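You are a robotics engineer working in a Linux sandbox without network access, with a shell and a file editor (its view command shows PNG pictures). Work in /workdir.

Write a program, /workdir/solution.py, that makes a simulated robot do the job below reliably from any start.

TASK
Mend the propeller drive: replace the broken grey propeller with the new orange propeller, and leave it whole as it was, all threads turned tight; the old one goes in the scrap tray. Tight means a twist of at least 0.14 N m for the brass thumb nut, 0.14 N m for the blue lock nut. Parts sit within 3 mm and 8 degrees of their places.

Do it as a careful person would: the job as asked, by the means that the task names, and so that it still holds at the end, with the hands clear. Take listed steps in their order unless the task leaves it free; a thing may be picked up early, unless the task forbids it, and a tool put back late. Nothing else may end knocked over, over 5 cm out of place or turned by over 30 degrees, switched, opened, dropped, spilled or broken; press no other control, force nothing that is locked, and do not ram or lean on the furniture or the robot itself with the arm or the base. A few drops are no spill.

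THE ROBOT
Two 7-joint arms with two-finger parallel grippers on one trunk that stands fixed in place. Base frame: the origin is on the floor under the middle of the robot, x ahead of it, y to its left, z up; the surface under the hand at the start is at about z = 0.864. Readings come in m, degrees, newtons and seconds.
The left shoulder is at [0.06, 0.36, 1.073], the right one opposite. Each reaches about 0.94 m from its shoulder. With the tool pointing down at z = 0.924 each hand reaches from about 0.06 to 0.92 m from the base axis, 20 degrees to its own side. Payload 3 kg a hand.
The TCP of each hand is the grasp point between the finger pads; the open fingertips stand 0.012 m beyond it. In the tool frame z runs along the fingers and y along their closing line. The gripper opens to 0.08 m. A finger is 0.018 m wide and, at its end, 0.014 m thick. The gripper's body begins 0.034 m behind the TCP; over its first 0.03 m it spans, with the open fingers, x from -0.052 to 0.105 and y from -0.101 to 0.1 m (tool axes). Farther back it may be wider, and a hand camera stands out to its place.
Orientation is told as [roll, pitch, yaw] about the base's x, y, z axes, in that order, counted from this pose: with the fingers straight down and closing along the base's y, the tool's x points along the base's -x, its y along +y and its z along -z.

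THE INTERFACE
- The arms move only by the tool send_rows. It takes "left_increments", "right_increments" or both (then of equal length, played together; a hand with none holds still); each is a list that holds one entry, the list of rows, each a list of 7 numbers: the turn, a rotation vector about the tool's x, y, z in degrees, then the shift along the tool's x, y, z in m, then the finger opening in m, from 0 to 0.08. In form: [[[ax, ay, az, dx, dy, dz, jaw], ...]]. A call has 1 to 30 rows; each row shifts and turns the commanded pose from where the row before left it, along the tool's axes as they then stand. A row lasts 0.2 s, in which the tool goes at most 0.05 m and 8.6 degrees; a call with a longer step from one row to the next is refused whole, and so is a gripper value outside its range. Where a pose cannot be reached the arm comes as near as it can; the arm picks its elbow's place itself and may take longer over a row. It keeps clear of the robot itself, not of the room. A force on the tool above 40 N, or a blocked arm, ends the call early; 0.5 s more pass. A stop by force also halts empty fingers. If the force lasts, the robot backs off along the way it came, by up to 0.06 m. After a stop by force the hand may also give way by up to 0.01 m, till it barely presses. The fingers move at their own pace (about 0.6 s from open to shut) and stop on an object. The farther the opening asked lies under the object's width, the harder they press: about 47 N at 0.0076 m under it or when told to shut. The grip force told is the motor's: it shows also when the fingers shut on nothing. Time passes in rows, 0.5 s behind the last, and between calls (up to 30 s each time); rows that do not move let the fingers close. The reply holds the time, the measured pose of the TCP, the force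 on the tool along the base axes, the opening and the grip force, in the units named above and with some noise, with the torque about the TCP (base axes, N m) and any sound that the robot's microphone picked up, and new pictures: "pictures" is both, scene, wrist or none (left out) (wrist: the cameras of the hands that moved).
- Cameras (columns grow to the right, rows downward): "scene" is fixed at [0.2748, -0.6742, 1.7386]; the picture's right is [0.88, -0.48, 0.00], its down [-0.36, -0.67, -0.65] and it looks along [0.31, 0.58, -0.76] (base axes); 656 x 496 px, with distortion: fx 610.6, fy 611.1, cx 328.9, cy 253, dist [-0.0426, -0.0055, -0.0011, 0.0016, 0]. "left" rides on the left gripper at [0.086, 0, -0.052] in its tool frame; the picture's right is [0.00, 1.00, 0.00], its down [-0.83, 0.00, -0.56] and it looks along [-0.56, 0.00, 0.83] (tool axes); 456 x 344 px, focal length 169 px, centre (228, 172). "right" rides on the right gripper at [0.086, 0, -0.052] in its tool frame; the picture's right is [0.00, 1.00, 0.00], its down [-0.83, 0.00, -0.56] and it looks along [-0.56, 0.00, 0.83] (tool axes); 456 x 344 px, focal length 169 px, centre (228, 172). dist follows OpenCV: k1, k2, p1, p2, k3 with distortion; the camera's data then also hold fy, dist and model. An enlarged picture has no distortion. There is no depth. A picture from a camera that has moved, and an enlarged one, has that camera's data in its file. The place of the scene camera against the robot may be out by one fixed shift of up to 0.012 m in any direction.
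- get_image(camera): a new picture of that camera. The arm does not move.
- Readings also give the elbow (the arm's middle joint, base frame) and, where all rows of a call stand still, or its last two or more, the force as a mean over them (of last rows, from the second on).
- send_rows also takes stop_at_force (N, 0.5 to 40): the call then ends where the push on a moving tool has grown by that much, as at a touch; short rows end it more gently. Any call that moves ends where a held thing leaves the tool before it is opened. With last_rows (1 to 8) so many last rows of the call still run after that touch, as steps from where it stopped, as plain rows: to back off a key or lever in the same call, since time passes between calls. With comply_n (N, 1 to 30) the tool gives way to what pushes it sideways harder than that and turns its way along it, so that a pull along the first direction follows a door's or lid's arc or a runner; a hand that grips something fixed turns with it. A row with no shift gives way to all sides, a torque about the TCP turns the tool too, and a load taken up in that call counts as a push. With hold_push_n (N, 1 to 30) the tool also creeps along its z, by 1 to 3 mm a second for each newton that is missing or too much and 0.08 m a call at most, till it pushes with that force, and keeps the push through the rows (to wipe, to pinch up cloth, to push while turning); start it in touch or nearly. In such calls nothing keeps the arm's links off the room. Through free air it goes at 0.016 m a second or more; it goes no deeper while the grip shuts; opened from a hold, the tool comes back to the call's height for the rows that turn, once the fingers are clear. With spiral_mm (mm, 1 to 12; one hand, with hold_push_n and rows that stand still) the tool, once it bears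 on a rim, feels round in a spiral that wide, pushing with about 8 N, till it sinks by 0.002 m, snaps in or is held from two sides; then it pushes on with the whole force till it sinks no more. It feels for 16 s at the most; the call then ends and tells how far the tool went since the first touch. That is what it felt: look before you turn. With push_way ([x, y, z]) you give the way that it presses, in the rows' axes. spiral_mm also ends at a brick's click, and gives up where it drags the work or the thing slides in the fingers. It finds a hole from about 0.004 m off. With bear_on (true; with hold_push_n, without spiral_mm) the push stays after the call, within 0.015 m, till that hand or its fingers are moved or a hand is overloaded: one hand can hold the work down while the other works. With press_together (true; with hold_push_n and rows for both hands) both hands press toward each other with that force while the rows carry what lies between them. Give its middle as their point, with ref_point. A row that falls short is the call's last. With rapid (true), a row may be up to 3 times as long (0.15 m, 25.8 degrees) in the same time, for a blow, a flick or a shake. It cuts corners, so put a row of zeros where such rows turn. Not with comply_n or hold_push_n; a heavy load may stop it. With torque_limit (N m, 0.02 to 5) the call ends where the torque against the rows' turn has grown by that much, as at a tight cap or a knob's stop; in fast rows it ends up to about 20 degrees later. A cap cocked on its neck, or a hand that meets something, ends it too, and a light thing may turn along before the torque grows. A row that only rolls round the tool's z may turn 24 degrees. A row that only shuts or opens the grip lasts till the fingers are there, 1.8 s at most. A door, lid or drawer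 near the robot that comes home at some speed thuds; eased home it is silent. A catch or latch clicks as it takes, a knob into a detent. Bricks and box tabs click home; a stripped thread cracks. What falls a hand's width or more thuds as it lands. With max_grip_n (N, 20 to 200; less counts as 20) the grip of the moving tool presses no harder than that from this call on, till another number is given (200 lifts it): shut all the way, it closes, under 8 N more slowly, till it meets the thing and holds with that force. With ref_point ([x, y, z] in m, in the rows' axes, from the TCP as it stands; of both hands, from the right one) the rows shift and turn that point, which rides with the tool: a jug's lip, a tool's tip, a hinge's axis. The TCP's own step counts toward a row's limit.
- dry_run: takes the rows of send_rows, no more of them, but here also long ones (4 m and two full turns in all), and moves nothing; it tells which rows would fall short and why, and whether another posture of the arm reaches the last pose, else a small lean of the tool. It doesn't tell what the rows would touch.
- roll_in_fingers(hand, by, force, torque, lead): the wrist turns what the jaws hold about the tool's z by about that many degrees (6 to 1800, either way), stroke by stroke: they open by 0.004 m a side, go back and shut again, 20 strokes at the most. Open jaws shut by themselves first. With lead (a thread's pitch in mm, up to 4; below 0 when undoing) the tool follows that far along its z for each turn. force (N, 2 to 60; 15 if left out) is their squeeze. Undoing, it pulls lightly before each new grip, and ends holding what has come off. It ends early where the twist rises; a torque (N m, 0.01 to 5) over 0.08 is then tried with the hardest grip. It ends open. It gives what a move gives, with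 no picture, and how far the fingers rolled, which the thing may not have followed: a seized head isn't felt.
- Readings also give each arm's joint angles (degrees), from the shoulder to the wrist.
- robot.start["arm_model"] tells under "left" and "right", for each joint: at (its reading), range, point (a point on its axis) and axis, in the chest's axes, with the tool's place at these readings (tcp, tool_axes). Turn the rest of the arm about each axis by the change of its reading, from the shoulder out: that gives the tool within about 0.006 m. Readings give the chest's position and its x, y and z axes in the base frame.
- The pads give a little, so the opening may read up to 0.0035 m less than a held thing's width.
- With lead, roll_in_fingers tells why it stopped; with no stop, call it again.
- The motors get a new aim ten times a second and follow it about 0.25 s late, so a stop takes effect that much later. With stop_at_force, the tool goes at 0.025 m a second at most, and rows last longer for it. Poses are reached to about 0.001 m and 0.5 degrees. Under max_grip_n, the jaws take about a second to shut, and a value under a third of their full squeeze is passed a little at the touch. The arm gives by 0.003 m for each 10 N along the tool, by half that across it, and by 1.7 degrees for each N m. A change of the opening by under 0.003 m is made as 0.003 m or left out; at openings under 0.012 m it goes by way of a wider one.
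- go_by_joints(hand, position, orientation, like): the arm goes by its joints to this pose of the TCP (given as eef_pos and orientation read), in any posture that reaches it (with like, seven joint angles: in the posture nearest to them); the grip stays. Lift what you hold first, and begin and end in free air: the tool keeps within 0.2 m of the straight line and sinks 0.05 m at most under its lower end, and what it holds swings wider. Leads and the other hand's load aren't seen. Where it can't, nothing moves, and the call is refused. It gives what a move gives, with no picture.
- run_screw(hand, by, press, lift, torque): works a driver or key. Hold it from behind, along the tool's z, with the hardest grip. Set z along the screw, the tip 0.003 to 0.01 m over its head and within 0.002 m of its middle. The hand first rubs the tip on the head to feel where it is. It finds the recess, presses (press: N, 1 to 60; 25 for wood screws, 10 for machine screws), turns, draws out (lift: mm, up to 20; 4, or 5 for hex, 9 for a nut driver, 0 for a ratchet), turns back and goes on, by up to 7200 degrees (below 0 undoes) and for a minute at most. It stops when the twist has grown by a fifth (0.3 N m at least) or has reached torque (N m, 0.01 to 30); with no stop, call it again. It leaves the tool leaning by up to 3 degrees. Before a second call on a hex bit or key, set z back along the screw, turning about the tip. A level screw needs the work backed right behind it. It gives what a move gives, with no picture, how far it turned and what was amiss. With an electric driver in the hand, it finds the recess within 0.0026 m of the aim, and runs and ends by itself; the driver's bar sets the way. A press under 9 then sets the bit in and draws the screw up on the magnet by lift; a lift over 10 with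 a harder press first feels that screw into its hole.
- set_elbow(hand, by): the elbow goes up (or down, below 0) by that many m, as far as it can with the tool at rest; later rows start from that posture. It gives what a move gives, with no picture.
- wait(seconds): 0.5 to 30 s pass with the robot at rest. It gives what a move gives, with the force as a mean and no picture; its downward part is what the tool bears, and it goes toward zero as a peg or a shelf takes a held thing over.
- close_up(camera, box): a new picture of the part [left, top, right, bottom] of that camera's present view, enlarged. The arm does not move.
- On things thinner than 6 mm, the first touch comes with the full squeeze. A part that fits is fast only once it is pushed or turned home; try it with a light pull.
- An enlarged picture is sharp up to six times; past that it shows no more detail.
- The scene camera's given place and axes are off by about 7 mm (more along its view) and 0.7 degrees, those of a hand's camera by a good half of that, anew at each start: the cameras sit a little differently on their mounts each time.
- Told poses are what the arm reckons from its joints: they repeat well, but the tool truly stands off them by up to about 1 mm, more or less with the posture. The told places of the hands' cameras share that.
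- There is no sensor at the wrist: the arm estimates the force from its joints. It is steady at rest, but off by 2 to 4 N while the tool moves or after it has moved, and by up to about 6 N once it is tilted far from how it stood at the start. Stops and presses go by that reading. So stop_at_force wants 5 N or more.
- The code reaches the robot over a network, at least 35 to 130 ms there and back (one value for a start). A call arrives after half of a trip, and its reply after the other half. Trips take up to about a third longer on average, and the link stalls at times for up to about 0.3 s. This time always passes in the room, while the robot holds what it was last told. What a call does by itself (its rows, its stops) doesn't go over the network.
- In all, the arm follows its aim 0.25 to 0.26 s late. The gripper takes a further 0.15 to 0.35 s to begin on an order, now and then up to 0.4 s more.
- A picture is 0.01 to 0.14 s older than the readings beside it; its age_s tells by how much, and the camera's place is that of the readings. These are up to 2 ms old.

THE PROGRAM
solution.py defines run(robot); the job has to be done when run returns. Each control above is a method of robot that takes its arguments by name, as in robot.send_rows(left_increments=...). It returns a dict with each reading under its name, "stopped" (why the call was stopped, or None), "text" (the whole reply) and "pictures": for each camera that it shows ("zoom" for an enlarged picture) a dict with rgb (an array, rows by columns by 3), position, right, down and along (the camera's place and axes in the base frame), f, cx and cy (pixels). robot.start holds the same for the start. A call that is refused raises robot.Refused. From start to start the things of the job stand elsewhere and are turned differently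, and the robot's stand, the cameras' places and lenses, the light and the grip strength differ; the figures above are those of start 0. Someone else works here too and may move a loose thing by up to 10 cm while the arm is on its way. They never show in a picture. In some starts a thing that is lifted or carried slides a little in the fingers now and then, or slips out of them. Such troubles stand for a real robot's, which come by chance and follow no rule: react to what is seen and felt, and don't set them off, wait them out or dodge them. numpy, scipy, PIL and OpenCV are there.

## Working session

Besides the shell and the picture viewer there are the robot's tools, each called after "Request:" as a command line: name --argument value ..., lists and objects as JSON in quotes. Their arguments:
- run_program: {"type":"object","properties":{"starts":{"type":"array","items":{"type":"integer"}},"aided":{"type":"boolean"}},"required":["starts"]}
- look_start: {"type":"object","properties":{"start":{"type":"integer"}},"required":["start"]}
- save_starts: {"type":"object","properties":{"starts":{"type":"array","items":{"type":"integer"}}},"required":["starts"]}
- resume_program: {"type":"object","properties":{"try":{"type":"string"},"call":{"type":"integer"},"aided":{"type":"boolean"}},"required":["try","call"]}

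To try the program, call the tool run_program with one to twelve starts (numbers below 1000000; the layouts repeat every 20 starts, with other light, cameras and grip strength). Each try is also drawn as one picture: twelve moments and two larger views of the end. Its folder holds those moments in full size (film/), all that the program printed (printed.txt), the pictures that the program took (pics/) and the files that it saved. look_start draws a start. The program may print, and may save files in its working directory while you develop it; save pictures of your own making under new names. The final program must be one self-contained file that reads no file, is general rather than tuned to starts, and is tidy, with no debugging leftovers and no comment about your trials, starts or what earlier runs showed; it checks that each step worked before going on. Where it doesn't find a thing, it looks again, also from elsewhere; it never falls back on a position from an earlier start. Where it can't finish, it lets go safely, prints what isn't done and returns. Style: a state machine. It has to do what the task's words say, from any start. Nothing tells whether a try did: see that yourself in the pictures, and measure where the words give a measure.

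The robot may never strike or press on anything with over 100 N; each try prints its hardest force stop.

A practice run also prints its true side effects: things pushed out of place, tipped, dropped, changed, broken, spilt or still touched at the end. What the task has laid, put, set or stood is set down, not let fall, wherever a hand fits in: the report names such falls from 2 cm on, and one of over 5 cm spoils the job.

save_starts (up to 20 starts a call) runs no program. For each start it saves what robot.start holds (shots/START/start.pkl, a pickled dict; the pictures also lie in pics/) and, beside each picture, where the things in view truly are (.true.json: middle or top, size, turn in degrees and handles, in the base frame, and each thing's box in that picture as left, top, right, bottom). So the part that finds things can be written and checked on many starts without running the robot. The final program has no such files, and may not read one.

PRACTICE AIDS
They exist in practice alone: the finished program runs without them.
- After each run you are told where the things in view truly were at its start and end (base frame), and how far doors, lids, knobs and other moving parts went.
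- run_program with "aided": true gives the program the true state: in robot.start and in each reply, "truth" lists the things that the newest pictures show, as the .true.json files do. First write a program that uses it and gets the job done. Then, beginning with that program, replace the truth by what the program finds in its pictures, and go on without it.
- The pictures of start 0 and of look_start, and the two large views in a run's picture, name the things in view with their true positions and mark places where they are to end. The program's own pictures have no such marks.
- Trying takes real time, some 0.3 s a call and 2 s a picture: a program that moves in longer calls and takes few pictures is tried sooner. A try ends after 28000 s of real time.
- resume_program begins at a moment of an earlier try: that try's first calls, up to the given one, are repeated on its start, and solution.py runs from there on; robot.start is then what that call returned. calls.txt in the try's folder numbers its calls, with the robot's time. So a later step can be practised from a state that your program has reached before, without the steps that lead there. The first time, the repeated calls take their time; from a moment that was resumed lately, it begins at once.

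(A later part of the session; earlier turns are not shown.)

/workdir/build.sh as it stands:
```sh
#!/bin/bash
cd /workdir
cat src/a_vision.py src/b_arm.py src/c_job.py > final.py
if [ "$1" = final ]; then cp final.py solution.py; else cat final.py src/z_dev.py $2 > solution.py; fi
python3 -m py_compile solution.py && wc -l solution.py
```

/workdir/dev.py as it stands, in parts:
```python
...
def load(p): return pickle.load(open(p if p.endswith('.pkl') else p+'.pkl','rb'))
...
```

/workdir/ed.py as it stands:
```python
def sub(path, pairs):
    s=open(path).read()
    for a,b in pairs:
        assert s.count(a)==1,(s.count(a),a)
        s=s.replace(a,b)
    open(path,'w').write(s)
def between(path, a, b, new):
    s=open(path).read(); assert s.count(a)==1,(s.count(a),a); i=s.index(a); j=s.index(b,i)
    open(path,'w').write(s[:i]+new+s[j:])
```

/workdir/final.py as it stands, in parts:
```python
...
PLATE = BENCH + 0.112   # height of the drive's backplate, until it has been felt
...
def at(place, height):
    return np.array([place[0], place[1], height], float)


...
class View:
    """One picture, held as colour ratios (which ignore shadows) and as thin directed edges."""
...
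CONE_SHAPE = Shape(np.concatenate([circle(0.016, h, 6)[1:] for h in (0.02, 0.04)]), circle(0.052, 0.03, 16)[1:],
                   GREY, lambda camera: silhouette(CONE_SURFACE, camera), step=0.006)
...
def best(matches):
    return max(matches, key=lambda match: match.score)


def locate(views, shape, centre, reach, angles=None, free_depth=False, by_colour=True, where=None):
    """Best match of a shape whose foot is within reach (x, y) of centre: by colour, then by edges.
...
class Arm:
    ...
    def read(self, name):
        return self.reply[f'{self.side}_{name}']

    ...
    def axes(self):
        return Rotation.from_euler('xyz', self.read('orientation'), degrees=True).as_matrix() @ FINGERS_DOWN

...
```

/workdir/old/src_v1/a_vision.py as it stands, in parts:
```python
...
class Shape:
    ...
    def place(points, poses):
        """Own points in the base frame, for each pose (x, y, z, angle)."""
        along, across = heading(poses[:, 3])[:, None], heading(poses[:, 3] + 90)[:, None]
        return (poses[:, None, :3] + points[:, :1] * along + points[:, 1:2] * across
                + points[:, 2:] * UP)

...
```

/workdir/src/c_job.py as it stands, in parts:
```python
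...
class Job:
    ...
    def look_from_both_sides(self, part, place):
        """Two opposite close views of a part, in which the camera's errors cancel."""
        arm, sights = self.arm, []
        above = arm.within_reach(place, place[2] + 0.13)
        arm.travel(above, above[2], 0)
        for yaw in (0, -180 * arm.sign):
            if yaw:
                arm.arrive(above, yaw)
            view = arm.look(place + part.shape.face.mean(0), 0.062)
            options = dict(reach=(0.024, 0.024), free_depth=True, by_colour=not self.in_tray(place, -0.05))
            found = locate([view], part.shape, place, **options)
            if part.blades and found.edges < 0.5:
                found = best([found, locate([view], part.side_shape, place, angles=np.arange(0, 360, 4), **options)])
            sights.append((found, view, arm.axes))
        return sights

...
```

View /workdir/v.png

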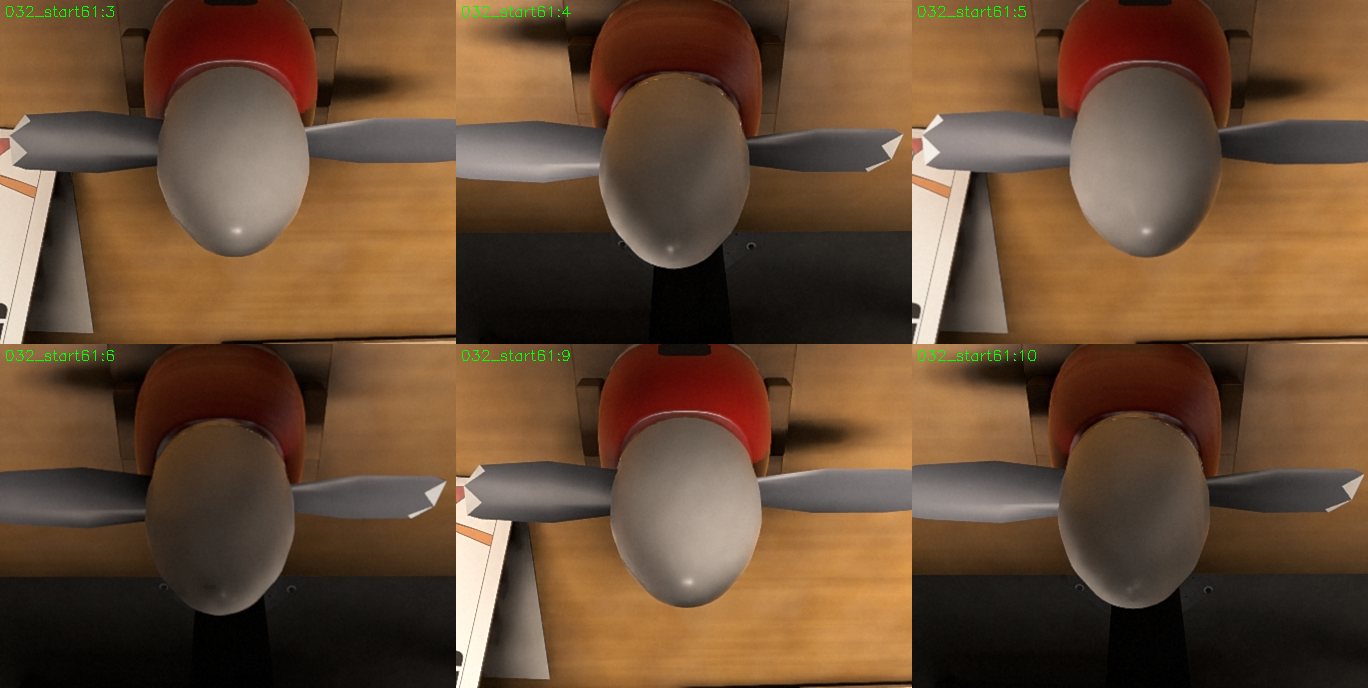

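```bash
cd /workdir; cat > t13.py <<'E'
import sys,glob,pickle,numpy as np,os,time
exec(open('final.py').read())
from multiprocessing import Pool
def one(f):
    d=pickle.load(open(f,'rb')); pic=d['pic']
    if pic['f']<500: return
    view=View(pic)
    ray=view.axes.T@np.array([*((np.array(pic['rgb'].shape[1::-1])/2-view.middle)/view.focal),1])
    h=PLATE+0.03; place=at(view.origin+ray*(h-view.origin[2])/ray[2],PLATE)
    rng=np.random.default_rng(len(f)); place[:2]+=rng.uniform(-0.008,0.008,2)
    t=time.time()
    a,b=(locate([view],CONE_SHAPE,place,(0.024,0.024),free_depth=True,by_colour=c) for c in (True,False))
    return f,a.edges,b.edges,np.linalg.norm(a.place-b.place),time.time()-t
fs=sorted(sum([glob.glob(f'runs/{r}*/p*_measure.pkl') for r in sys.argv[1:]],[]))
with Pool(2) as p: res=[r for r in p.map(one,fs,4) if r]
print(len(res), np.mean([r[4] for r in res]))
print('colour',np.sort([r[1] for r in res])[:12].round(2)); print('edges',np.sort([r[2] for r in res])[:12].round(2))
for r in res:
    if r[3]>0.001: print(r)
E
OMP_NUM_THREADS=1 python3 t13.py 027 028 029 032 | cut -c1-200 | head -30
```

```text
0 nan
colour []
edges []
numpy/_core/fromnumeric.py:3860: RuntimeWarning: Mean of empty slice.
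  return _methods._mean(a, axis=axis, dtype=dtype,
numpy/_core/_methods.py:144: RuntimeWarning: invalid value encountered in scalar divide
  ret = ret.dtype.type(ret / rcount)
```

```bash
cd /workdir; sed -i "s/if pic\['f'\]<500: return/if pic['f']<250 or int(f.split('\/')[-1][1:4]) not in (3,4,5,6): return/" t13.py; OMP_NUM_THREADS=1 python3 t13.py 027 028 029 032 2>&1| cut -c1-200 | head -30
```

```text
144 0.21570520930820042
colour [0.27 0.78 0.82 0.83 0.83 0.84 0.84 0.85 0.85 0.85 0.86 0.86]
edges [0.78 0.82 0.82 0.83 0.83 0.85 0.85 0.86 0.86 0.87 0.87 0.87]
('runs/027_start33/p005_measure.pkl', np.float64(1.0006788021677908), np.float64(0.9763378177528053), np.float64(0.002711496830897046), 0.20174813270568848)
('runs/027_start39/p003_measure.pkl', np.float64(1.0380569301597073), np.float64(1.0027644824531436), np.float64(0.0022899061990015426), 0.20364737510681152)
('runs/028_start0/p005_measure.pkl', np.float64(1.0700114288039007), np.float64(1.0575133868211264), np.float64(0.0019942698317423043), 0.2017662525177002)
('runs/028_start4/p003_measure.pkl', np.float64(0.9802640055260975), np.float64(0.9579385230245938), np.float64(0.002542996595496854), 0.20331525802612305)
('runs/028_start4/p005_measure.pkl', np.float64(0.8889602701074767), np.float64(0.8706133740951136), np.float64(0.0033504630563102153), 0.22493958473205566)
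('runs/028_start5/p003_measure.pkl', np.float64(0.9855943464197896), np.float64(0.9610113387718185), np.float64(0.0029021188506613707), 0.22485733032226562)
('runs/028_start5/p005_measure.pkl', np.float64(1.0342944775779344), np.float64(1.0040174581710015), np.float64(0.002959073143513092), 0.20391464233398438)
('runs/028_start8/p004_measure.pkl', np.float64(0.26996609075782063), np.float64(0.8827391898407292), np.float64(0.04160294191624407), 0.23226475715637207)
('runs/029_start40/p005_measure.pkl', np.float64(0.9606281973092543), np.float64(0.9657922883179901), np.float64(0.0039228229839870865), 0.21447396278381348)
('runs/029_start41/p005_measure.pkl', np.float64(1.0398255098244584), np.float64(1.004657085933377), np.float64(0.002905673411124557), 0.23471450805664062)
('runs/029_start42/p005_measure.pkl', np.float64(0.9320852688683313), np.float64(0.9257896721136142), np.float64(0.0026922800482937913), 0.22772717475891113)
('runs/029_start46/p003_measure.pkl', np.float64(1.0233820082459657), np.float64(0.9744845066439706), np.float64(0.0024908683829591854), 0.2139263153076172)
('runs/029_start48/p003_measure.pkl', np.float64(0.9257905278137111), np.float64(0.93706647725273), np.float64(0.0024728251204909255), 0.23172616958618164)
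('runs/029_start51/p003_measure.pkl', np.float64(0.9563106001545223), np.float64(0.9796080127966053), np.float64(0.003477741932303776), 0.21767854690551758)
('runs/032_start56/p003_measure.pkl', np.float64(1.0393227365678945), np.float64(1.0179710663188932), np.float64(0.002524342031920162), 0.22519969940185547)
('runs/032_start61/p006_measure.pkl', np.float64(0.8159980225093929), np.float64(0.8171584149187963), np.float64(0.002324100994916241), 0.20923829078674316)
```

```bash
cd /workdir; python3 - <<'E'
from ed import *
sub('src/c_job.py',[
("""            if part.blades and found.edges < 0.5:
                found = best([found, locate([view], part.side_shape, place, angles=np.arange(0, 360, 4), **options)])
""","""            if found.edges < 0.5 and part.blades:
                found = best([found, locate([view], part.side_shape, place, angles=np.arange(0, 360, 4), **options)])
            elif found.edges < 0.5:
                found = locate([view], part.shape, place, **dict(options, by_colour=False))
"""),
])
E
(cat src/z_drop.py; echo "DROP.update(p=0.4, most=3, spinner=0, rows=(5, 18))") > tmp/zd.py; ./build.sh dev tmp/zd.py
```

```text
1652 solution.py
```

Request:
run_program --starts '[0,1,2,3,4,5,6,7,8,9,10,11]' --aided true

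```text
start 0: the program ran to its end; ended at 940 s after 534 calls; force stops 0; side effects: none; picture: runs/034_start0/film.png
truly, at the start (base frame, m): new orange propeller middle [0.63, -0.28, 0.89], turned -90.0 degrees; spinner cone middle [0.675, 0.02, 1.013], turned -90.0 degrees; broken grey propeller middle [0.675, 0.038, 0.982], turned -90.0 degrees; scrap tray top [0.645, 0.36, 0.868], turned -90.0 degrees; propeller leaflet middle [0.784, -0.334, 0.997], turned -93.0 degrees; scrap tray middle [0.645, 0.36, 0.875], turned -90.0 degrees
truly, at the end (base frame, m): new orange propeller middle [0.675, 0.02, 0.982], turned -90.0 degrees; propeller washer middle [0.675, 0.019, 0.991], turned -90.0 degrees; brass thumb nut middle [0.675, 0.02, 0.999], turned 49.0 degrees; blue lock nut middle [0.675, 0.02, 1.01], turned 48.0 degrees; spinner cone middle [0.675, 0.02, 1.013], turned -91.0 degrees; broken grey propeller middle [0.646, 0.379, 0.874], turned -91.0 degrees; scrap tray top [0.645, 0.36, 0.868], turned -90.0 degrees; scrap tray middle [0.645, 0.36, 0.875], turned -90.0 degrees; propeller leaflet middle [0.784, -0.334, 0.997], turned -93.0 degrees
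truly, parts that move: upper right workbench drawer slides from 0 (shut) to 300 (open) mm: 0 at the start, 0 to 0 on the way, 0 at the end; lower right workbench drawer slides from 0 (shut) to 300 (open) mm: 0 at the start, 0 to 0 on the way, 0 at the end; vice jaw slides from 0 (shut) to 80 (open) mm: 0 at the start, 0 to 0 on the way, 0 at the end; upper left workbench drawer slides from 0 (shut) to 300 (open) mm: 0 at the start, 0 to 0 on the way, 0 at the end; lower left workbench drawer slides from 0 (shut) to 300 (open) mm: 0 at the start, 0 to 0 on the way, 0 at the end; vice handle turns from 0 (shut) to 7200 (open) degrees: 0 at the start, 0 to 0 on the way, 0 at the end
PARK: the brass thumb nut slipped out of the fingers
SCRAP: the old propeller slipped out of the fingers
The propeller is replaced.

start 1: the program ran to its end; ended at 895 s after 512 calls; force stops 0; side effects: none; picture: runs/034_start1/film.png
truly, at the start (base frame, m): new orange propeller middle [0.63, -0.28, 0.89], turned -90.0 degrees; spinner cone middle [0.675, 0.02, 1.013], turned -90.0 degrees; broken grey propeller middle [0.675, 0.038, 0.982], turned -90.0 degrees; scrap tray top [0.645, 0.36, 0.868], turned -90.0 degrees
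truly, at the end (base frame, m): new orange propeller middle [0.675, 0.02, 0.982], turned -90.0 degrees; propeller washer middle [0.675, 0.02, 0.991], turned -90.0 degrees; brass thumb nut middle [0.675, 0.02, 0.999], turned 50.0 degrees; blue lock nut middle [0.675, 0.02, 1.01], turned 50.0 degrees; spinner cone middle [0.675, 0.02, 1.013], turned -91.0 degrees; broken grey propeller middle [0.646, 0.379, 0.874], turned -91.0 degrees; scrap tray top [0.645, 0.36, 0.868], turned -90.0 degrees; scrap tray middle [0.645, 0.36, 0.875], turned -90.0 degrees; propeller leaflet middle [0.807, -0.302, 0.997], turned -93.0 degrees
truly, parts that move: upper right workbench drawer slides from 0 (shut) to 300 (open) mm: 0 at the start, 0 to 0 on the way, 0 at the end; lower right workbench drawer slides from 0 (shut) to 300 (open) mm: 0 at the start, 0 to 0 on the way, 0 at the end; vice jaw slides from 0 (shut) to 80 (open) mm: 0 at the start, 0 to 0 on the way, 0 at the end; upper left workbench drawer slides from 0 (shut) to 300 (open) mm: 0 at the start, 0 to 0 on the way, 0 at the end; lower left workbench drawer slides from 0 (shut) to 300 (open) mm: 0 at the start, 0 to 0 on the way, 0 at the end; vice handle turns from 0 (shut) to 7200 (open) degrees: 0 at the start, 0 to 0 on the way, 0 at the end
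PARK: the blue lock nut slipped out of the fingers
MOUNT: the new propeller slipped out of the fingers
MOUNT: the new propeller slipped out of the fingers
The propeller is replaced.

start 2: the program ran to its end; ended at 896 s after 547 calls; force stops 0; side effects: none; picture: runs/034_start2/film.png
truly, at the start (base frame, m): new orange propeller middle [0.63, -0.28, 0.89], turned -90.0 degrees; spinner cone middle [0.675, 0.02, 1.013], turned -90.0 degrees; broken grey propeller middle [0.675, 0.038, 0.982], turned -90.0 degrees; scrap tray top [0.645, 0.36, 0.868], turned -90.0 degrees
truly, at the end (base frame, m): new orange propeller middle [0.675, 0.02, 0.982], turned -91.0 degrees; propeller washer middle [0.675, 0.019, 0.991], turned -90.0 degrees; brass thumb nut middle [0.675, 0.02, 0.999], turned 54.0 degrees; blue lock nut middle [0.675, 0.02, 1.01], turned 52.0 degrees; spinner cone middle [0.675, 0.02, 1.013], turned -90.0 degrees; broken grey propeller middle [0.646, 0.379, 0.874], turned -91.0 degrees; scrap tray top [0.645, 0.36, 0.868], turned -90.0 degrees; scrap tray middle [0.645, 0.36, 0.875], turned -90.0 degrees; propeller leaflet middle [0.795, -0.328, 0.997], turned -90.0 degrees
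truly, parts that move: upper right workbench drawer slides from 0 (shut) to 300 (open) mm: 0 at the start, 0 to 0 on the way, 0 at the end; lower right workbench drawer slides from 0 (shut) to 300 (open) mm: 0 at the start, 0 to 0 on the way, 0 at the end; vice jaw slides from 0 (shut) to 80 (open) mm: 0 at the start, 0 to 0 on the way, 0 at the end; upper left workbench drawer slides from 0 (shut) to 300 (open) mm: 0 at the start, 0 to 0 on the way, 0 at the end; lower left workbench drawer slides from 0 (shut) to 300 (open) mm: 0 at the start, 0 to 0 on the way, 0 at the end; vice handle turns from 0 (shut) to 7200 (open) degrees: 0 at the start, 0 to 0 on the way, 0 at the end
PARK: the brass thumb nut slipped out of the fingers
PARK: the washer slipped out of the fingers
SCRAP: the old propeller slipped out of the fingers
PICK_UP: the brass thumb nut slipped out of the fingers
The propeller is replaced.

start 3: the program ran to its end; ended at 921 s after 539 calls; force stops 0; side effects: none; picture: runs/034_start3/film.png
truly, at the start (base frame, m): new orange propeller middle [0.63, -0.28, 0.89], turned -90.0 degrees; spinner cone middle [0.675, 0.02, 1.013], turned -90.0 degrees; broken grey propeller middle [0.675, 0.038, 0.982], turned -90.0 degrees; scrap tray top [0.645, 0.36, 0.868], turned -90.0 degrees; propeller leaflet middle [0.799, -0.313, 0.997], turned -85.0 degrees; scrap tray middle [0.645, 0.36, 0.875], turned -90.0 degrees
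truly, at the end (base frame, m): new orange propeller middle [0.675, 0.019, 0.982], turned -90.0 degrees; propeller washer middle [0.675, 0.02, 0.991], turned -90.0 degrees; brass thumb nut middle [0.675, 0.02, 0.999], turned 55.0 degrees; blue lock nut middle [0.675, 0.02, 1.01], turned 52.0 degrees; spinner cone middle [0.675, 0.02, 1.013], turned -91.0 degrees; broken grey propeller middle [0.646, 0.38, 0.874], turned -90.0 degrees; scrap tray top [0.645, 0.36, 0.868], turned -90.0 degrees; scrap tray middle [0.645, 0.36, 0.875], turned -90.0 degrees; propeller leaflet middle [0.799, -0.313, 0.997], turned -85.0 degrees
truly, parts that move: upper right workbench drawer slides from 0 (shut) to 300 (open) mm: 0 at the start, 0 to 0 on the way, 0 at the end; lower right workbench drawer slides from 0 (shut) to 300 (open) mm: 0 at the start, 0 to 0 on the way, 0 at the end; vice jaw slides from 0 (shut) to 80 (open) mm: 0 at the start, 0 to 0 on the way, 0 at the end; upper left workbench drawer slides from 0 (shut) to 300 (open) mm: 0 at the start, 0 to 0 on the way, 0 at the end; lower left workbench drawer slides from 0 (shut) to 300 (open) mm: 0 at the start, 0 to 0 on the way, 0 at the end; vice handle turns from 0 (shut) to 7200 (open) degrees: 0 at the start, 0 to 0 on the way, 0 at the end
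PARK: the blue lock nut slipped out of the fingers
PARK: the brass thumb nut slipped out of the fingers
PARK: the brass thumb nut slipped out of the fingers
The propeller is replaced.

start 4: the program ran to its end; ended at 1110 s after 663 calls; force stops 1, the hardest at 40 N; side effects: scrap tray was pushed out of place; picture: runs/034_start4/film.png
truly, at the start (base frame, m): new orange propeller middle [0.63, -0.28, 0.89], turned -90.0 degrees; spinner cone middle [0.675, 0.02, 1.013], turned -90.0 degrees; broken grey propeller middle [0.675, 0.039, 0.982], turned -90.0 degrees; scrap tray top [0.645, 0.36, 0.868], turned -90.0 degrees; propeller leaflet middle [0.785, -0.324, 0.997], turned -85.0 degrees; scrap tray middle [0.645, 0.36, 0.875], turned -90.0 degrees
truly, at the end (base frame, m): 
truly, parts that move: upper right workbench drawer slides from 0 (shut) to 300 (open) mm: 0 at the start, 0 to 0 on the way, 0 at the end; lower right workbench drawer slides from 0 (shut) to 300 (open) mm: 0 at the start, 0 to 0 on the way, 0 at the end; upper left workbench drawer slides from 0 (shut) to 300 (open) mm: 0 at the start, 0 to 0 on the way, 0 at the end; vice jaw slides from 0 (shut) to 80 (open) mm: 0 at the start, 0 to 0 on the way, 0 at the end; lower left workbench drawer slides from 0 (shut) to 300 (open) mm: 0 at the start, 0 to 0 on the way, 0 at the end; vice handle turns from 0 (shut) to 7200 (open) degrees: 0 at the start, 0 to 0 on the way, 0 at the end
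PARK: the spinner cone slipped out of the fingers
PARK: the brass thumb nut slipped out of the fingers
SCRAP: the old propeller slipped out of the fingers
PICK_UP: the fingers missed the old propeller
MOUNT: the washer slipped out of the fingers
PICK_UP: the right arm was stopped: stopped in row 3 (right hand): the force on the tool passed its limit at 40 N (the readings are from after the stop); the commanded pose is now the measured one
PICK_UP: the washer is not where it was
PICK_UP: the washer is not where it was
The washer is nowhere in sight.
Not done: fit the washer; fit the brass thumb nut; fit the blue lock nut; fit the spinner cone

start 5: the program ran to its end; ended at 991 s after 566 calls; force stops 0; side effects: none; picture: runs/034_start5/film.png
truly, at the start (base frame, m): new orange propeller middle [0.63, -0.33, 0.89], turned -90.0 degrees; spinner cone middle [0.675, -0.03, 1.013], turned -90.0 degrees; broken grey propeller middle [0.675, -0.011, 0.982], turned -90.0 degrees; scrap tray top [0.645, 0.31, 0.868], turned -90.0 degrees; scrap tray middle [0.645, 0.31, 0.875], turned -90.0 degrees; propeller leaflet middle [0.794, -0.389, 0.997], turned -85.0 degrees
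truly, at the end (base frame, m): new orange propeller middle [0.675, -0.03, 0.982], turned -90.0 degrees; propeller washer middle [0.675, -0.03, 0.991], turned 131.0 degrees; brass thumb nut middle [0.675, -0.03, 0.999], turned 55.0 degrees; blue lock nut middle [0.675, -0.03, 1.01], turned 52.0 degrees; spinner cone middle [0.675, -0.03, 1.013], turned -91.0 degrees; broken grey propeller middle [0.646, 0.328, 0.874], turned -90.0 degrees; scrap tray top [0.645, 0.31, 0.868], turned -90.0 degrees; scrap tray middle [0.645, 0.31, 0.875], turned -90.0 degrees; propeller leaflet middle [0.794, -0.389, 0.997], turned -85.0 degrees
truly, parts that move: upper right workbench drawer slides from 0 (shut) to 300 (open) mm: 0 at the start, 0 to 0 on the way, 0 at the end; lower right workbench drawer slides from 0 (shut) to 300 (open) mm: 0 at the start, 0 to 0 on the way, 0 at the end; vice jaw slides from 0 (shut) to 80 (open) mm: 0 at the start, 0 to 0 on the way, 0 at the end; upper left workbench drawer slides from 0 (shut) to 300 (open) mm: 0 at the start, 0 to 0 on the way, 0 at the end; vice handle turns from 0 (shut) to 7200 (open) degrees: 0 at the start, 0 to 0 on the way, 0 at the end; lower left workbench drawer slides from 0 (shut) to 300 (open) mm: 0 at the start, 0 to 0 on the way, 0 at the end
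TAKE_OFF: the washer slipped out of the fingers
MOUNT: the washer slipped out of the fingers
PICK_UP: the left arm does not reach its aim
MOUNT: the brass thumb nut slipped out of the fingers
The propeller is replaced.

start 6: the program ran to its end; ended at 994 s after 581 calls; force stops 0; side effects: none; picture: runs/034_start6/film.png
truly, at the start (base frame, m): new orange propeller middle [0.63, -0.28, 0.89], turned -90.0 degrees; spinner cone middle [0.675, 0.02, 1.013], turned -90.0 degrees; broken grey propeller middle [0.675, 0.039, 0.982], turned -90.0 degrees; scrap tray top [0.645, 0.36, 0.868], turned -90.0 degrees
truly, at the end (base frame, m): new orange propeller middle [0.675, 0.02, 0.982], turned 91.0 degrees; propeller washer middle [0.675, 0.02, 0.991], turned -112.0 degrees; brass thumb nut middle [0.675, 0.02, 0.999], turned 50.0 degrees; blue lock nut middle [0.675, 0.02, 1.01], turned 96.0 degrees; spinner cone middle [0.675, 0.02, 1.013], turned -90.0 degrees; broken grey propeller middle [0.646, 0.373, 0.874], turned -90.0 degrees; scrap tray top [0.645, 0.36, 0.868], turned -90.0 degrees; scrap tray middle [0.645, 0.36, 0.875], turned -90.0 degrees; propeller leaflet middle [0.824, -0.322, 0.997], turned -87.0 degrees
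truly, parts that move: upper right workbench drawer slides from 0 (shut) to 300 (open) mm: 0 at the start, 0 to 0 on the way, 0 at the end; lower right workbench drawer slides from 0 (shut) to 300 (open) mm: 0 at the start, 0 to 0 on the way, 0 at the end; vice jaw slides from 0 (shut) to 80 (open) mm: 0 at the start, 0 to 0 on the way, 0 at the end; upper left workbench drawer slides from 0 (shut) to 300 (open) mm: 0 at the start, 0 to 0 on the way, 0 at the end; lower left workbench drawer slides from 0 (shut) to 300 (open) mm: 0 at the start, 0 to 0 on the way, 0 at the end; vice handle turns from 0 (shut) to 7200 (open) degrees: 0 at the start, 0 to 0 on the way, 0 at the end
PARK: the brass thumb nut slipped out of the fingers
MOUNT: the new propeller slipped out of the fingers
PICK_UP: the hand met something on its way to the new propeller
MOUNT: the blue lock nut slipped out of the fingers
The propeller is replaced.

start 7: the program ran to its end; ended at 939 s after 563 calls; force stops 0; side effects: none; picture: runs/034_start7/film.png
truly, at the start (base frame, m): new orange propeller middle [0.63, -0.28, 0.89], turned -90.0 degrees; spinner cone middle [0.675, 0.02, 1.013], turned -90.0 degrees; broken grey propeller middle [0.675, 0.038, 0.982], turned -90.0 degrees; scrap tray top [0.645, 0.36, 0.868], turned -90.0 degrees; scrap tray middle [0.645, 0.36, 0.875], turned -90.0 degrees; propeller leaflet middle [0.793, -0.307, 0.997], turned -83.0 degrees
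truly, at the end (base frame, m): new orange propeller middle [0.675, 0.02, 0.982], turned -91.0 degrees; propeller washer middle [0.675, 0.02, 0.991], turned -156.0 degrees; brass thumb nut middle [0.675, 0.02, 0.999], turned 50.0 degrees; blue lock nut middle [0.675, 0.02, 1.01], turned 50.0 degrees; spinner cone middle [0.675, 0.02, 1.013], turned -90.0 degrees; broken grey propeller middle [0.644, 0.382, 0.874], turned -90.0 degrees; scrap tray top [0.645, 0.36, 0.868], turned -90.0 degrees; scrap tray middle [0.645, 0.36, 0.875], turned -90.0 degrees; propeller leaflet middle [0.793, -0.307, 0.997], turned -83.0 degrees
truly, parts that move: upper right workbench drawer slides from 0 (shut) to 300 (open) mm: 0 at the start, 0 to 0 on the way, 0 at the end; lower right workbench drawer slides from 0 (shut) to 300 (open) mm: 0 at the start, 0 to 0 on the way, 0 at the end; vice jaw slides from 0 (shut) to 80 (open) mm: 0 at the start, 0 to 0 on the way, 0 at the end; upper left workbench drawer slides from 0 (shut) to 300 (open) mm: 0 at the start, 0 to 0 on the way, 0 at the end; lower left workbench drawer slides from 0 (shut) to 300 (open) mm: 0 at the start, 0 to 0 on the way, 0 at the end; vice handle turns from 0 (shut) to 7200 (open) degrees: 0 at the start, 0 to 0 on the way, 0 at the end
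TAKE_OFF: the washer slipped out of the fingers
PICK_UP: the fingers missed the washer
MOUNT: the washer slipped out of the fingers
MOUNT: the brass thumb nut slipped out of the fingers
The propeller is replaced.

start 8: the program ran to its end; ended at 836 s after 502 calls; force stops 0; side effects: none; picture: runs/034_start8/film.png
truly, at the start (base frame, m): new orange propeller middle [0.63, -0.28, 0.89], turned -90.0 degrees; spinner cone middle [0.675, 0.02, 1.013], turned -90.0 degrees; broken grey propeller middle [0.675, 0.039, 0.982], turned -90.0 degrees; scrap tray top [0.645, 0.36, 0.868], turned -90.0 degrees
truly, at the end (base frame, m): new orange propeller middle [0.675, 0.02, 0.982], turned -90.0 degrees; propeller washer middle [0.675, 0.02, 0.991], turned -5.0 degrees; brass thumb nut middle [0.675, 0.02, 0.999], turned 43.0 degrees; blue lock nut middle [0.675, 0.02, 1.01], turned 50.0 degrees; spinner cone middle [0.675, 0.02, 1.013], turned -90.0 degrees; broken grey propeller middle [0.65, 0.375, 0.874], turned -88.0 degrees; scrap tray top [0.645, 0.36, 0.868], turned -90.0 degrees; scrap tray middle [0.645, 0.36, 0.875], turned -90.0 degrees; propeller leaflet middle [0.814, -0.3, 0.997], turned -89.0 degrees
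truly, parts that move: upper right workbench drawer slides from 0 (shut) to 300 (open) mm: 0 at the start, 0 to 0 on the way, 0 at the end; lower right workbench drawer slides from 0 (shut) to 300 (open) mm: 0 at the start, 0 to 0 on the way, 0 at the end; vice jaw slides from 0 (shut) to 80 (open) mm: 0 at the start, 0 to 0 on the way, 0 at the end; upper left workbench drawer slides from 0 (shut) to 300 (open) mm: 0 at the start, 0 to 0 on the way, 0 at the end; lower left workbench drawer slides from 0 (shut) to 300 (open) mm: 0 at the start, 0 to 0 on the way, 0 at the end; vice handle turns from 0 (shut) to 7200 (open) degrees: 0 at the start, 0 to 0 on the way, 0 at the end
PARK: the blue lock nut slipped out of the fingers
PARK: the brass thumb nut slipped out of the fingers
PARK: the washer slipped out of the fingers
The propeller is replaced.

start 9: the program ran to its end; ended at 1582 s after 924 calls; force stops 0; side effects: none; picture: runs/034_start9/film.png
truly, at the start (base frame, m): new orange propeller middle [0.63, -0.28, 0.89], turned -90.0 degrees; spinner cone middle [0.675, 0.02, 1.013], turned -90.0 degrees; broken grey propeller middle [0.675, 0.038, 0.982], turned -90.0 degrees; scrap tray top [0.645, 0.36, 0.868], turned -90.0 degrees; scrap tray middle [0.645, 0.36, 0.875], turned -90.0 degrees; propeller leaflet middle [0.791, -0.315, 0.997], turned -84.0 degrees
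truly, at the end (base frame, m): new orange propeller middle [0.56, -0.14, 0.87], turned -90.0 degrees; propeller washer middle [0.673, 0.579, 0.866], turned -76.0 degrees; brass thumb nut middle [0.761, 0.37, 0.869], turned -118.0 degrees; blue lock nut middle [0.769, 0.451, 0.869], turned -120.0 degrees; spinner cone middle [0.647, 0.939, 0.888], turned -166.0 degrees; broken grey propeller middle [0.644, 0.381, 0.874], turned -90.0 degrees; scrap tray top [0.645, 0.36, 0.868], turned -90.0 degrees; scrap tray middle [0.645, 0.36, 0.875], turned -90.0 degrees; propeller leaflet middle [0.791, -0.315, 0.997], turned -84.0 degrees
truly, parts that move: upper right workbench drawer slides from 0 (shut) to 300 (open) mm: 0 at the start, 0 to 0 on the way, 0 at the end; lower right workbench drawer slides from 0 (shut) to 300 (open) mm: 0 at the start, 0 to 0 on the way, 0 at the end; vice jaw slides from 0 (shut) to 80 (open) mm: 0 at the start, 0 to 0 on the way, 0 at the end; upper left workbench drawer slides from 0 (shut) to 300 (open) mm: 0 at the start, 0 to 0 on the way, 0 at the end; lower left workbench drawer slides from 0 (shut) to 300 (open) mm: 0 at the start, 0 to 0 on the way, 0 at the end; vice handle turns from 0 (shut) to 7200 (open) degrees: 0 at the start, 0 to 0 on the way, 0 at the end
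PARK: the blue lock nut slipped out of the fingers
PARK: the blue lock nut slipped out of the fingers
PARK: the brass thumb nut slipped out of the fingers
PICK_UP: the brass thumb nut slipped out of the fingers
PARK: the washer slipped out of the fingers
MOUNT: the spinner cone slipped out of the fingers
PICK_UP: the left arm does not reach its aim
The spinner cone lies too near to the propeller: that is taken off first.
PICK_UP: the left arm does not reach its aim
PICK_UP: the left arm does not reach its aim
PARK: the spinner cone is not where it was
The spinner cone is nowhere in sight.
Not done: take off the spinner cone; fit the new propeller; fit the washer; fit the brass thumb nut; fit the blue lock nut; fit the spinner cone

start 10: the program ran to its end; ended at 1004 s after 545 calls; force stops 1, the hardest at 40 N; side effects: new propeller on the floor; picture: runs/034_start10/film.png
truly, at the start (base frame, m): new orange propeller middle [0.63, -0.28, 0.89], turned -90.0 degrees; spinner cone middle [0.675, 0.02, 1.013], turned -90.0 degrees; broken grey propeller middle [0.675, 0.039, 0.982], turned -90.0 degrees; scrap tray top [0.645, 0.36, 0.868], turned -90.0 degrees; scrap tray middle [0.645, 0.36, 0.875], turned -90.0 degrees
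truly, at the end (base frame, m): propeller washer middle [0.769, 0.298, 0.866], turned -90.0 degrees; brass thumb nut middle [0.762, 0.224, 0.869], turned 51.0 degrees; blue lock nut middle [0.761, 0.452, 0.869], turned 98.0 degrees; spinner cone middle [0.665, 0.66, 0.901], turned -90.0 degrees; broken grey propeller middle [0.816, 0.345, 0.87], turned 91.0 degrees; scrap tray top [0.647, 0.36, 0.868], turned -90.0 degrees; scrap tray middle [0.647, 0.36, 0.875], turned -90.0 degrees; propeller leaflet middle [0.808, -0.35, 0.997], turned -95.0 degrees
truly, parts that move: upper right workbench drawer slides from 0 (shut) to 300 (open) mm: 0 at the start, 0 to 0 on the way, 0 at the end; lower right workbench drawer slides from 0 (shut) to 300 (open) mm: 0 at the start, 0 to 0 on the way, 0 at the end; vice jaw slides from 0 (shut) to 80 (open) mm: 0 at the start, 0 to 0 on the way, 0 at the end; upper left workbench drawer slides from 0 (shut) to 300 (open) mm: 0 at the start, 0 to 0 on the way, 0 at the end; lower left workbench drawer slides from 0 (shut) to 300 (open) mm: 0 at the start, 0 to 0 on the way, 0 at the end; vice handle turns from 0 (shut) to 7200 (open) degrees: 0 at the start, 0 to 0 on the way, 0 at the end
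PARK: the blue lock nut slipped out of the fingers
PARK: the brass thumb nut slipped out of the fingers
MOUNT: the new propeller slipped out of the fingers
PICK_UP: the fingers missed the new propeller
PICK_UP: the fingers missed the new propeller
PICK_UP: the left arm was stopped: stopped in row 1 (left hand): the force on the tool passed its limit at 40 N (the readings are from after the stop); the commanded pose is now the measured one
PICK_UP: the fingers missed the new propeller
PICK_UP: the fingers missed the new propeller
PARK: the new propeller is not where it was
The new propeller is nowhere in sight.
Not done: fit the new propeller; fit the washer; fit the brass thumb nut; fit the blue lock nut; fit the spinner cone

start 11: the program ran to its end; ended at 952 s after 549 calls; force stops 1, the hardest at 40 N; side effects: none; picture: runs/034_start11/film.png
truly, at the start (base frame, m): new orange propeller middle [0.63, -0.28, 0.89], turned -90.0 degrees; spinner cone middle [0.675, 0.02, 1.013], turned -90.0 degrees; broken grey propeller middle [0.675, 0.039, 0.982], turned -90.0 degrees; scrap tray top [0.645, 0.36, 0.868], turned -90.0 degrees; propeller leaflet middle [0.801, -0.314, 0.997], turned -98.0 degrees; scrap tray middle [0.645, 0.36, 0.875], turned -90.0 degrees
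truly, at the end (base frame, m): new orange propeller middle [0.675, 0.02, 0.982], turned -89.0 degrees; propeller washer middle [0.675, 0.02, 0.991], turned -111.0 degrees; brass thumb nut middle [0.675, 0.02, 0.999], turned 52.0 degrees; blue lock nut middle [0.675, 0.02, 1.01], turned 45.0 degrees; spinner cone middle [0.675, 0.02, 1.013], turned -91.0 degrees; broken grey propeller middle [0.647, 0.379, 0.874], turned -91.0 degrees; scrap tray top [0.645, 0.36, 0.868], turned -90.0 degrees; scrap tray middle [0.645, 0.36, 0.875], turned -90.0 degrees; propeller leaflet middle [0.801, -0.314, 0.997], turned -98.0 degrees
truly, parts that move: upper right workbench drawer slides from 0 (shut) to 300 (open) mm: 0 at the start, 0 to 0 on the way, 0 at the end; lower right workbench drawer slides from 0 (shut) to 300 (open) mm: 0 at the start, 0 to 0 on the way, 0 at the end; vice jaw slides from 0 (shut) to 80 (open) mm: 0 at the start, 0 to 0 on the way, 0 at the end; upper left workbench drawer slides from 0 (shut) to 300 (open) mm: 0 at the start, 0 to 0 on the way, 0 at the end; lower left workbench drawer slides from 0 (shut) to 300 (open) mm: 0 at the start, 0 to 0 on the way, 0 at the end; vice handle turns from 0 (shut) to 7200 (open) degrees: 0 at the start, 0 to 0 on the way, 0 at the end
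PARK: the brass thumb nut slipped out of the fingers
PARK: the washer slipped out of the fingers
SCRAP: the old propeller slipped out of the fingers
PICK_UP: the left arm was stopped: stopped in row 1 (left hand): the force on the tool passed its limit at 40 N (the readings are from after the stop); the commanded pose is now the measured one
The propeller is replaced.
```

```bash
cd /workdir; python3 drops.py 034 | cut -c1-210; n=$(grep -n "STATE pick_up old" runs/034_start4/log.txt | head -3); echo "$n"
```

```text
034_start0 brass park @ 0.76 0.30 0.91 -> [0.764, 0.271, 0.869] 52.0 0  sear next_step 
034_start0 old scrap @ 0.66 0.16 1.05 -> [0.621, 0.151, 0.87] -173.0 0  sear pick park pick scrap 
034_start1 blue park @ 0.76 0.43 0.91 -> [0.761, 0.41, 0.869] 52.0 0  sear next_step 
034_start1 new mount @ 0.64 -0.20 0.93 -> [0.655, -0.2, 0.87] -67.0 180  sear pick mount 
034_start1 new mount @ 0.65 -0.20 0.96 -> [0.656, -0.2, 0.87] -68.0 180  sear pick mount 
034_start2 brass park @ 0.77 0.22 0.97 -> [0.781, 0.206, 0.869] 57.0 0  sear pick park next_step 
034_start2 washer park @ 0.77 0.21 0.97 -> [0.765, 0.181, 0.866] -90.0 0  sear pick park next_step 
034_start2 old scrap @ 0.65 0.36 0.91 -> [0.646, 0.374, 0.874] -90.0 0  sear pick scrap 
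034_start2 brass pick_up @ 0.76 0.37 0.90 -> [0.763, 0.372, 0.869] 56.0 0  sear pick mount 
034_start3 blue park @ 0.69 0.06 1.05 -> None  take park next_step 
034_start3 brass park @ 0.75 0.16 1.01 -> [0.741, 0.145, 0.869] 56.0 0  sear pick park !out_of_the_fingers 
034_start3 brass park @ 0.75 0.16 0.95 -> [0.756, 0.156, 0.869] 57.0 0  sear pick park next_step 
034_start4 cone park @ 0.70 0.61 0.94 -> [0.761, 0.527, 0.901] -92.0 0  sear pick park next_step 
034_start4 brass park @ 0.76 0.37 0.89 -> [0.761, 0.356, 0.869] 53.0 0  sear next_step 
034_start4 old scrap @ 0.66 0.24 0.95 -> [0.663, 0.255, 0.885] -86.0 32  sear pick !_the_old_propeller sear pick park pick scrap 
034_start4 washer mount @ 0.67 0.02 1.05 -> [0.188, -0.025, 0.048] -84.0 180  sear pick !w_the_measured_one sear pick !s_not_where_it_was sear pick give_up
034_start5 washer take_off @ 0.67 -0.03 1.05 -> None  take park next_step 
034_start5 washer mount @ 0.71 0.03 1.02 -> [0.774, 0.049, 0.866] 22.0 180  sear pick !_not_reach_its_aim sear pick park pick mount 
034_start5 brass mount @ 0.77 0.21 0.91 -> [0.761, 0.248, 0.869] 56.0 0  sear pick mount 
034_start6 brass park @ 0.76 0.23 0.97 -> [0.763, 0.209, 0.869] 53.0 0  sear pick park next_step 
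034_start6 new mount @ 0.65 -0.16 1.02 -> [0.659, -0.18, 0.87] -73.0 0  sear pick !_the_new_propeller sear pick mount 
034_start6 blue mount @ 0.73 0.13 1.02 -> [0.746, 0.139, 0.869] 51.0 0  sear pick park pick mount 
034_start7 washer take_off @ 0.67 0.02 1.05 -> None  take park next_step 
034_start7 washer mount @ 0.67 0.02 1.05 -> [0.611, 0.154, 0.866] -111.0 0  sear pick park pick mount 
034_start7 brass mount @ 0.77 0.25 0.92 -> [0.769, 0.301, 0.869] 52.0 0  sear pick mount 
034_start8 blue park @ 0.77 0.45 0.89 -> [0.768, 0.438, 0.869] 53.0 0  sear next_step 
034_start8 brass park @ 0.78 0.28 0.92 -> [0.777, 0.27, 0.869] 53.0 0  sear next_step 
034_start8 washer park @ 0.75 0.15 1.01 -> [0.745, 0.149, 0.866] -90.0 0  sear pick park next_step 
034_start9 blue park @ 0.75 0.16 1.01 -> [0.738, 0.149, 0.869] 53.0 0  sear pick park !out_of_the_fingers 
034_start9 blue park @ 0.77 0.45 0.89 -> [0.769, 0.452, 0.869] 103.0 0  sear next_step 
034_start9 brass park @ 0.73 0.12 1.02 -> [0.723, 0.116, 0.869] 52.0 0  sear pick !out_of_the_fingers 
034_start9 brass pick_up @ 0.74 0.13 0.93 -> [0.736, 0.121, 0.869] 47.0 0  sear pick park next_step 
034_start9 washer park @ 0.77 0.28 0.90 -> [0.767, 0.25, 0.866] -66.0 0  sear next_step 
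034_start9 cone mount @ 0.73 0.12 1.06 -> [0.691, 0.127, 0.888] -63.0 117  sear pick !_not_reach_its_aim sear pick make next_step 
034_start10 blue park @ 0.75 0.16 1.01 -> [0.74, 0.135, 0.869] 53.0 0  sear pick park next_step 
034_start10 brass park @ 0.77 0.23 0.97 -> [0.762, 0.224, 0.869] 51.0 0  sear next_step 
034_start10 new mount @ 0.67 0.02 1.05 -> [0.594, 0.079, 0.87] -87.0 0  sear pick !_the_new_propeller sear pick !_the_new_propeller sear pick give_up
034_start11 brass park @ 0.76 0.23 0.97 -> [0.761, 0.192, 0.869] 54.0 0  sear pick park next_step 
034_start11 washer park @ 0.77 0.23 0.96 -> [0.761, 0.199, 0.866] -90.0 0  sear pick park next_step 
034_start11 old scrap @ 0.65 0.36 0.92 -> [0.647, 0.356, 0.874] -90.0 0  sear pick scrap 
367:STATE pick_up old propeller call 258
419:STATE pick_up old propeller call 288
480:STATE pick_up old propeller call 322
```

```bash
cd /workdir; grep "TRUE new" runs/034_start1/log.txt | tail -2; ls runs/034_start1 | grep new | tr '\n' ' '; python3 - <<'E'
import pickle,glob,cv2,numpy as np
fs=sorted(glob.glob('runs/034_start1/p*_pick_up_new.pkl'))
ims=[]
for f in fs[:4]:
    im=pickle.load(open(f,'rb'))['pic']['rgb'][:,:,::-1]
    im=cv2.resize(np.ascontiguousarray(im),(684,516)); cv2.putText(im,f[-22:],(4,16),0,0.5,(0,255,0),1); ims.append(im)
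cv2.imwrite('v.png',np.vstack([np.hstack(ims[:2]),np.hstack(ims[2:])]))
E
```

```text
        TRUE new [0.675, 0.02, 0.982] -90.0 179
        TRUE new [0.675, 0.02, 0.982] -90.0 180
p015_pick_up_new.pkl p016_pick_up_new.pkl p017_search_new.pkl p018_pick_up_new.pkl p019_pick_up_new.pkl p020_search_new.pkl p021_pick_up_new.pkl p022_pick_up_new.pkl 
```

View /workdir/v.png

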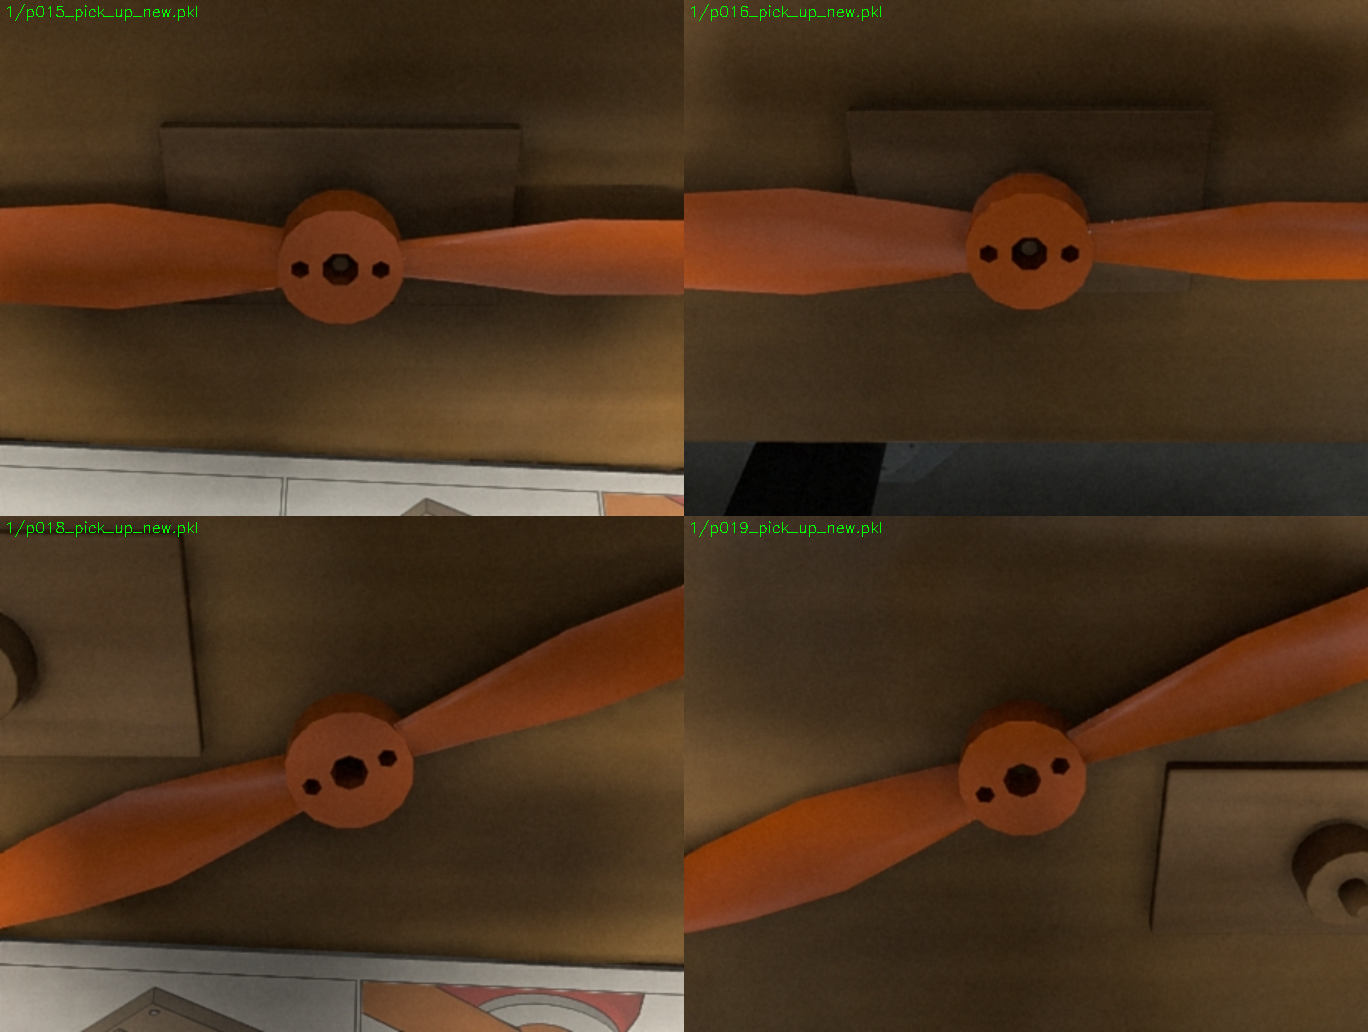

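```bash
cd /workdir; grep "^STATE\|SETBACK" runs/034_start9/log.txt | awk '/mount spinner/{p=1} p' | sed -e 's/STATE //' -e 's/ call//' | tr '\n' ';' | cut -c1-1500; echo; n=$(grep "^STATE pick_up spinner" runs/034_start9/log.txt | awk '{print $NF}' | tr '\n' ' '); echo $n
```

```text
mount spinner cone 530;SETBACK the spinner cone slipped out of the fingers;recover spinner cone 531;search spinner cone 539;pick_up spinner cone 550;SETBACK the left arm does not reach its aim;recover spinner cone 555;search spinner cone 563;pick_up spinner cone 574;make_room spinner cone 577;next_step None 577;take_off blue lock nut 577;park blue lock nut 644;next_step blue lock nut 653;take_off brass thumb nut 653;park brass thumb nut 712;next_step brass thumb nut 721;take_off washer 721;park washer 734;next_step washer 743;take_off new propeller 743;park new propeller 757;next_step new propeller 772;pick_up spinner cone 775;SETBACK the left arm does not reach its aim;recover spinner cone 780;search spinner cone 788;pick_up spinner cone 793;SETBACK the left arm does not reach its aim;recover spinner cone 798;search spinner cone 806;pick_up spinner cone 811;park spinner cone 820;SETBACK the spinner cone is not where it was;recover spinner cone 834;search spinner cone 838;give_up spinner cone 922;clear spinner cone 922;

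519 550 574 775 793 811
```

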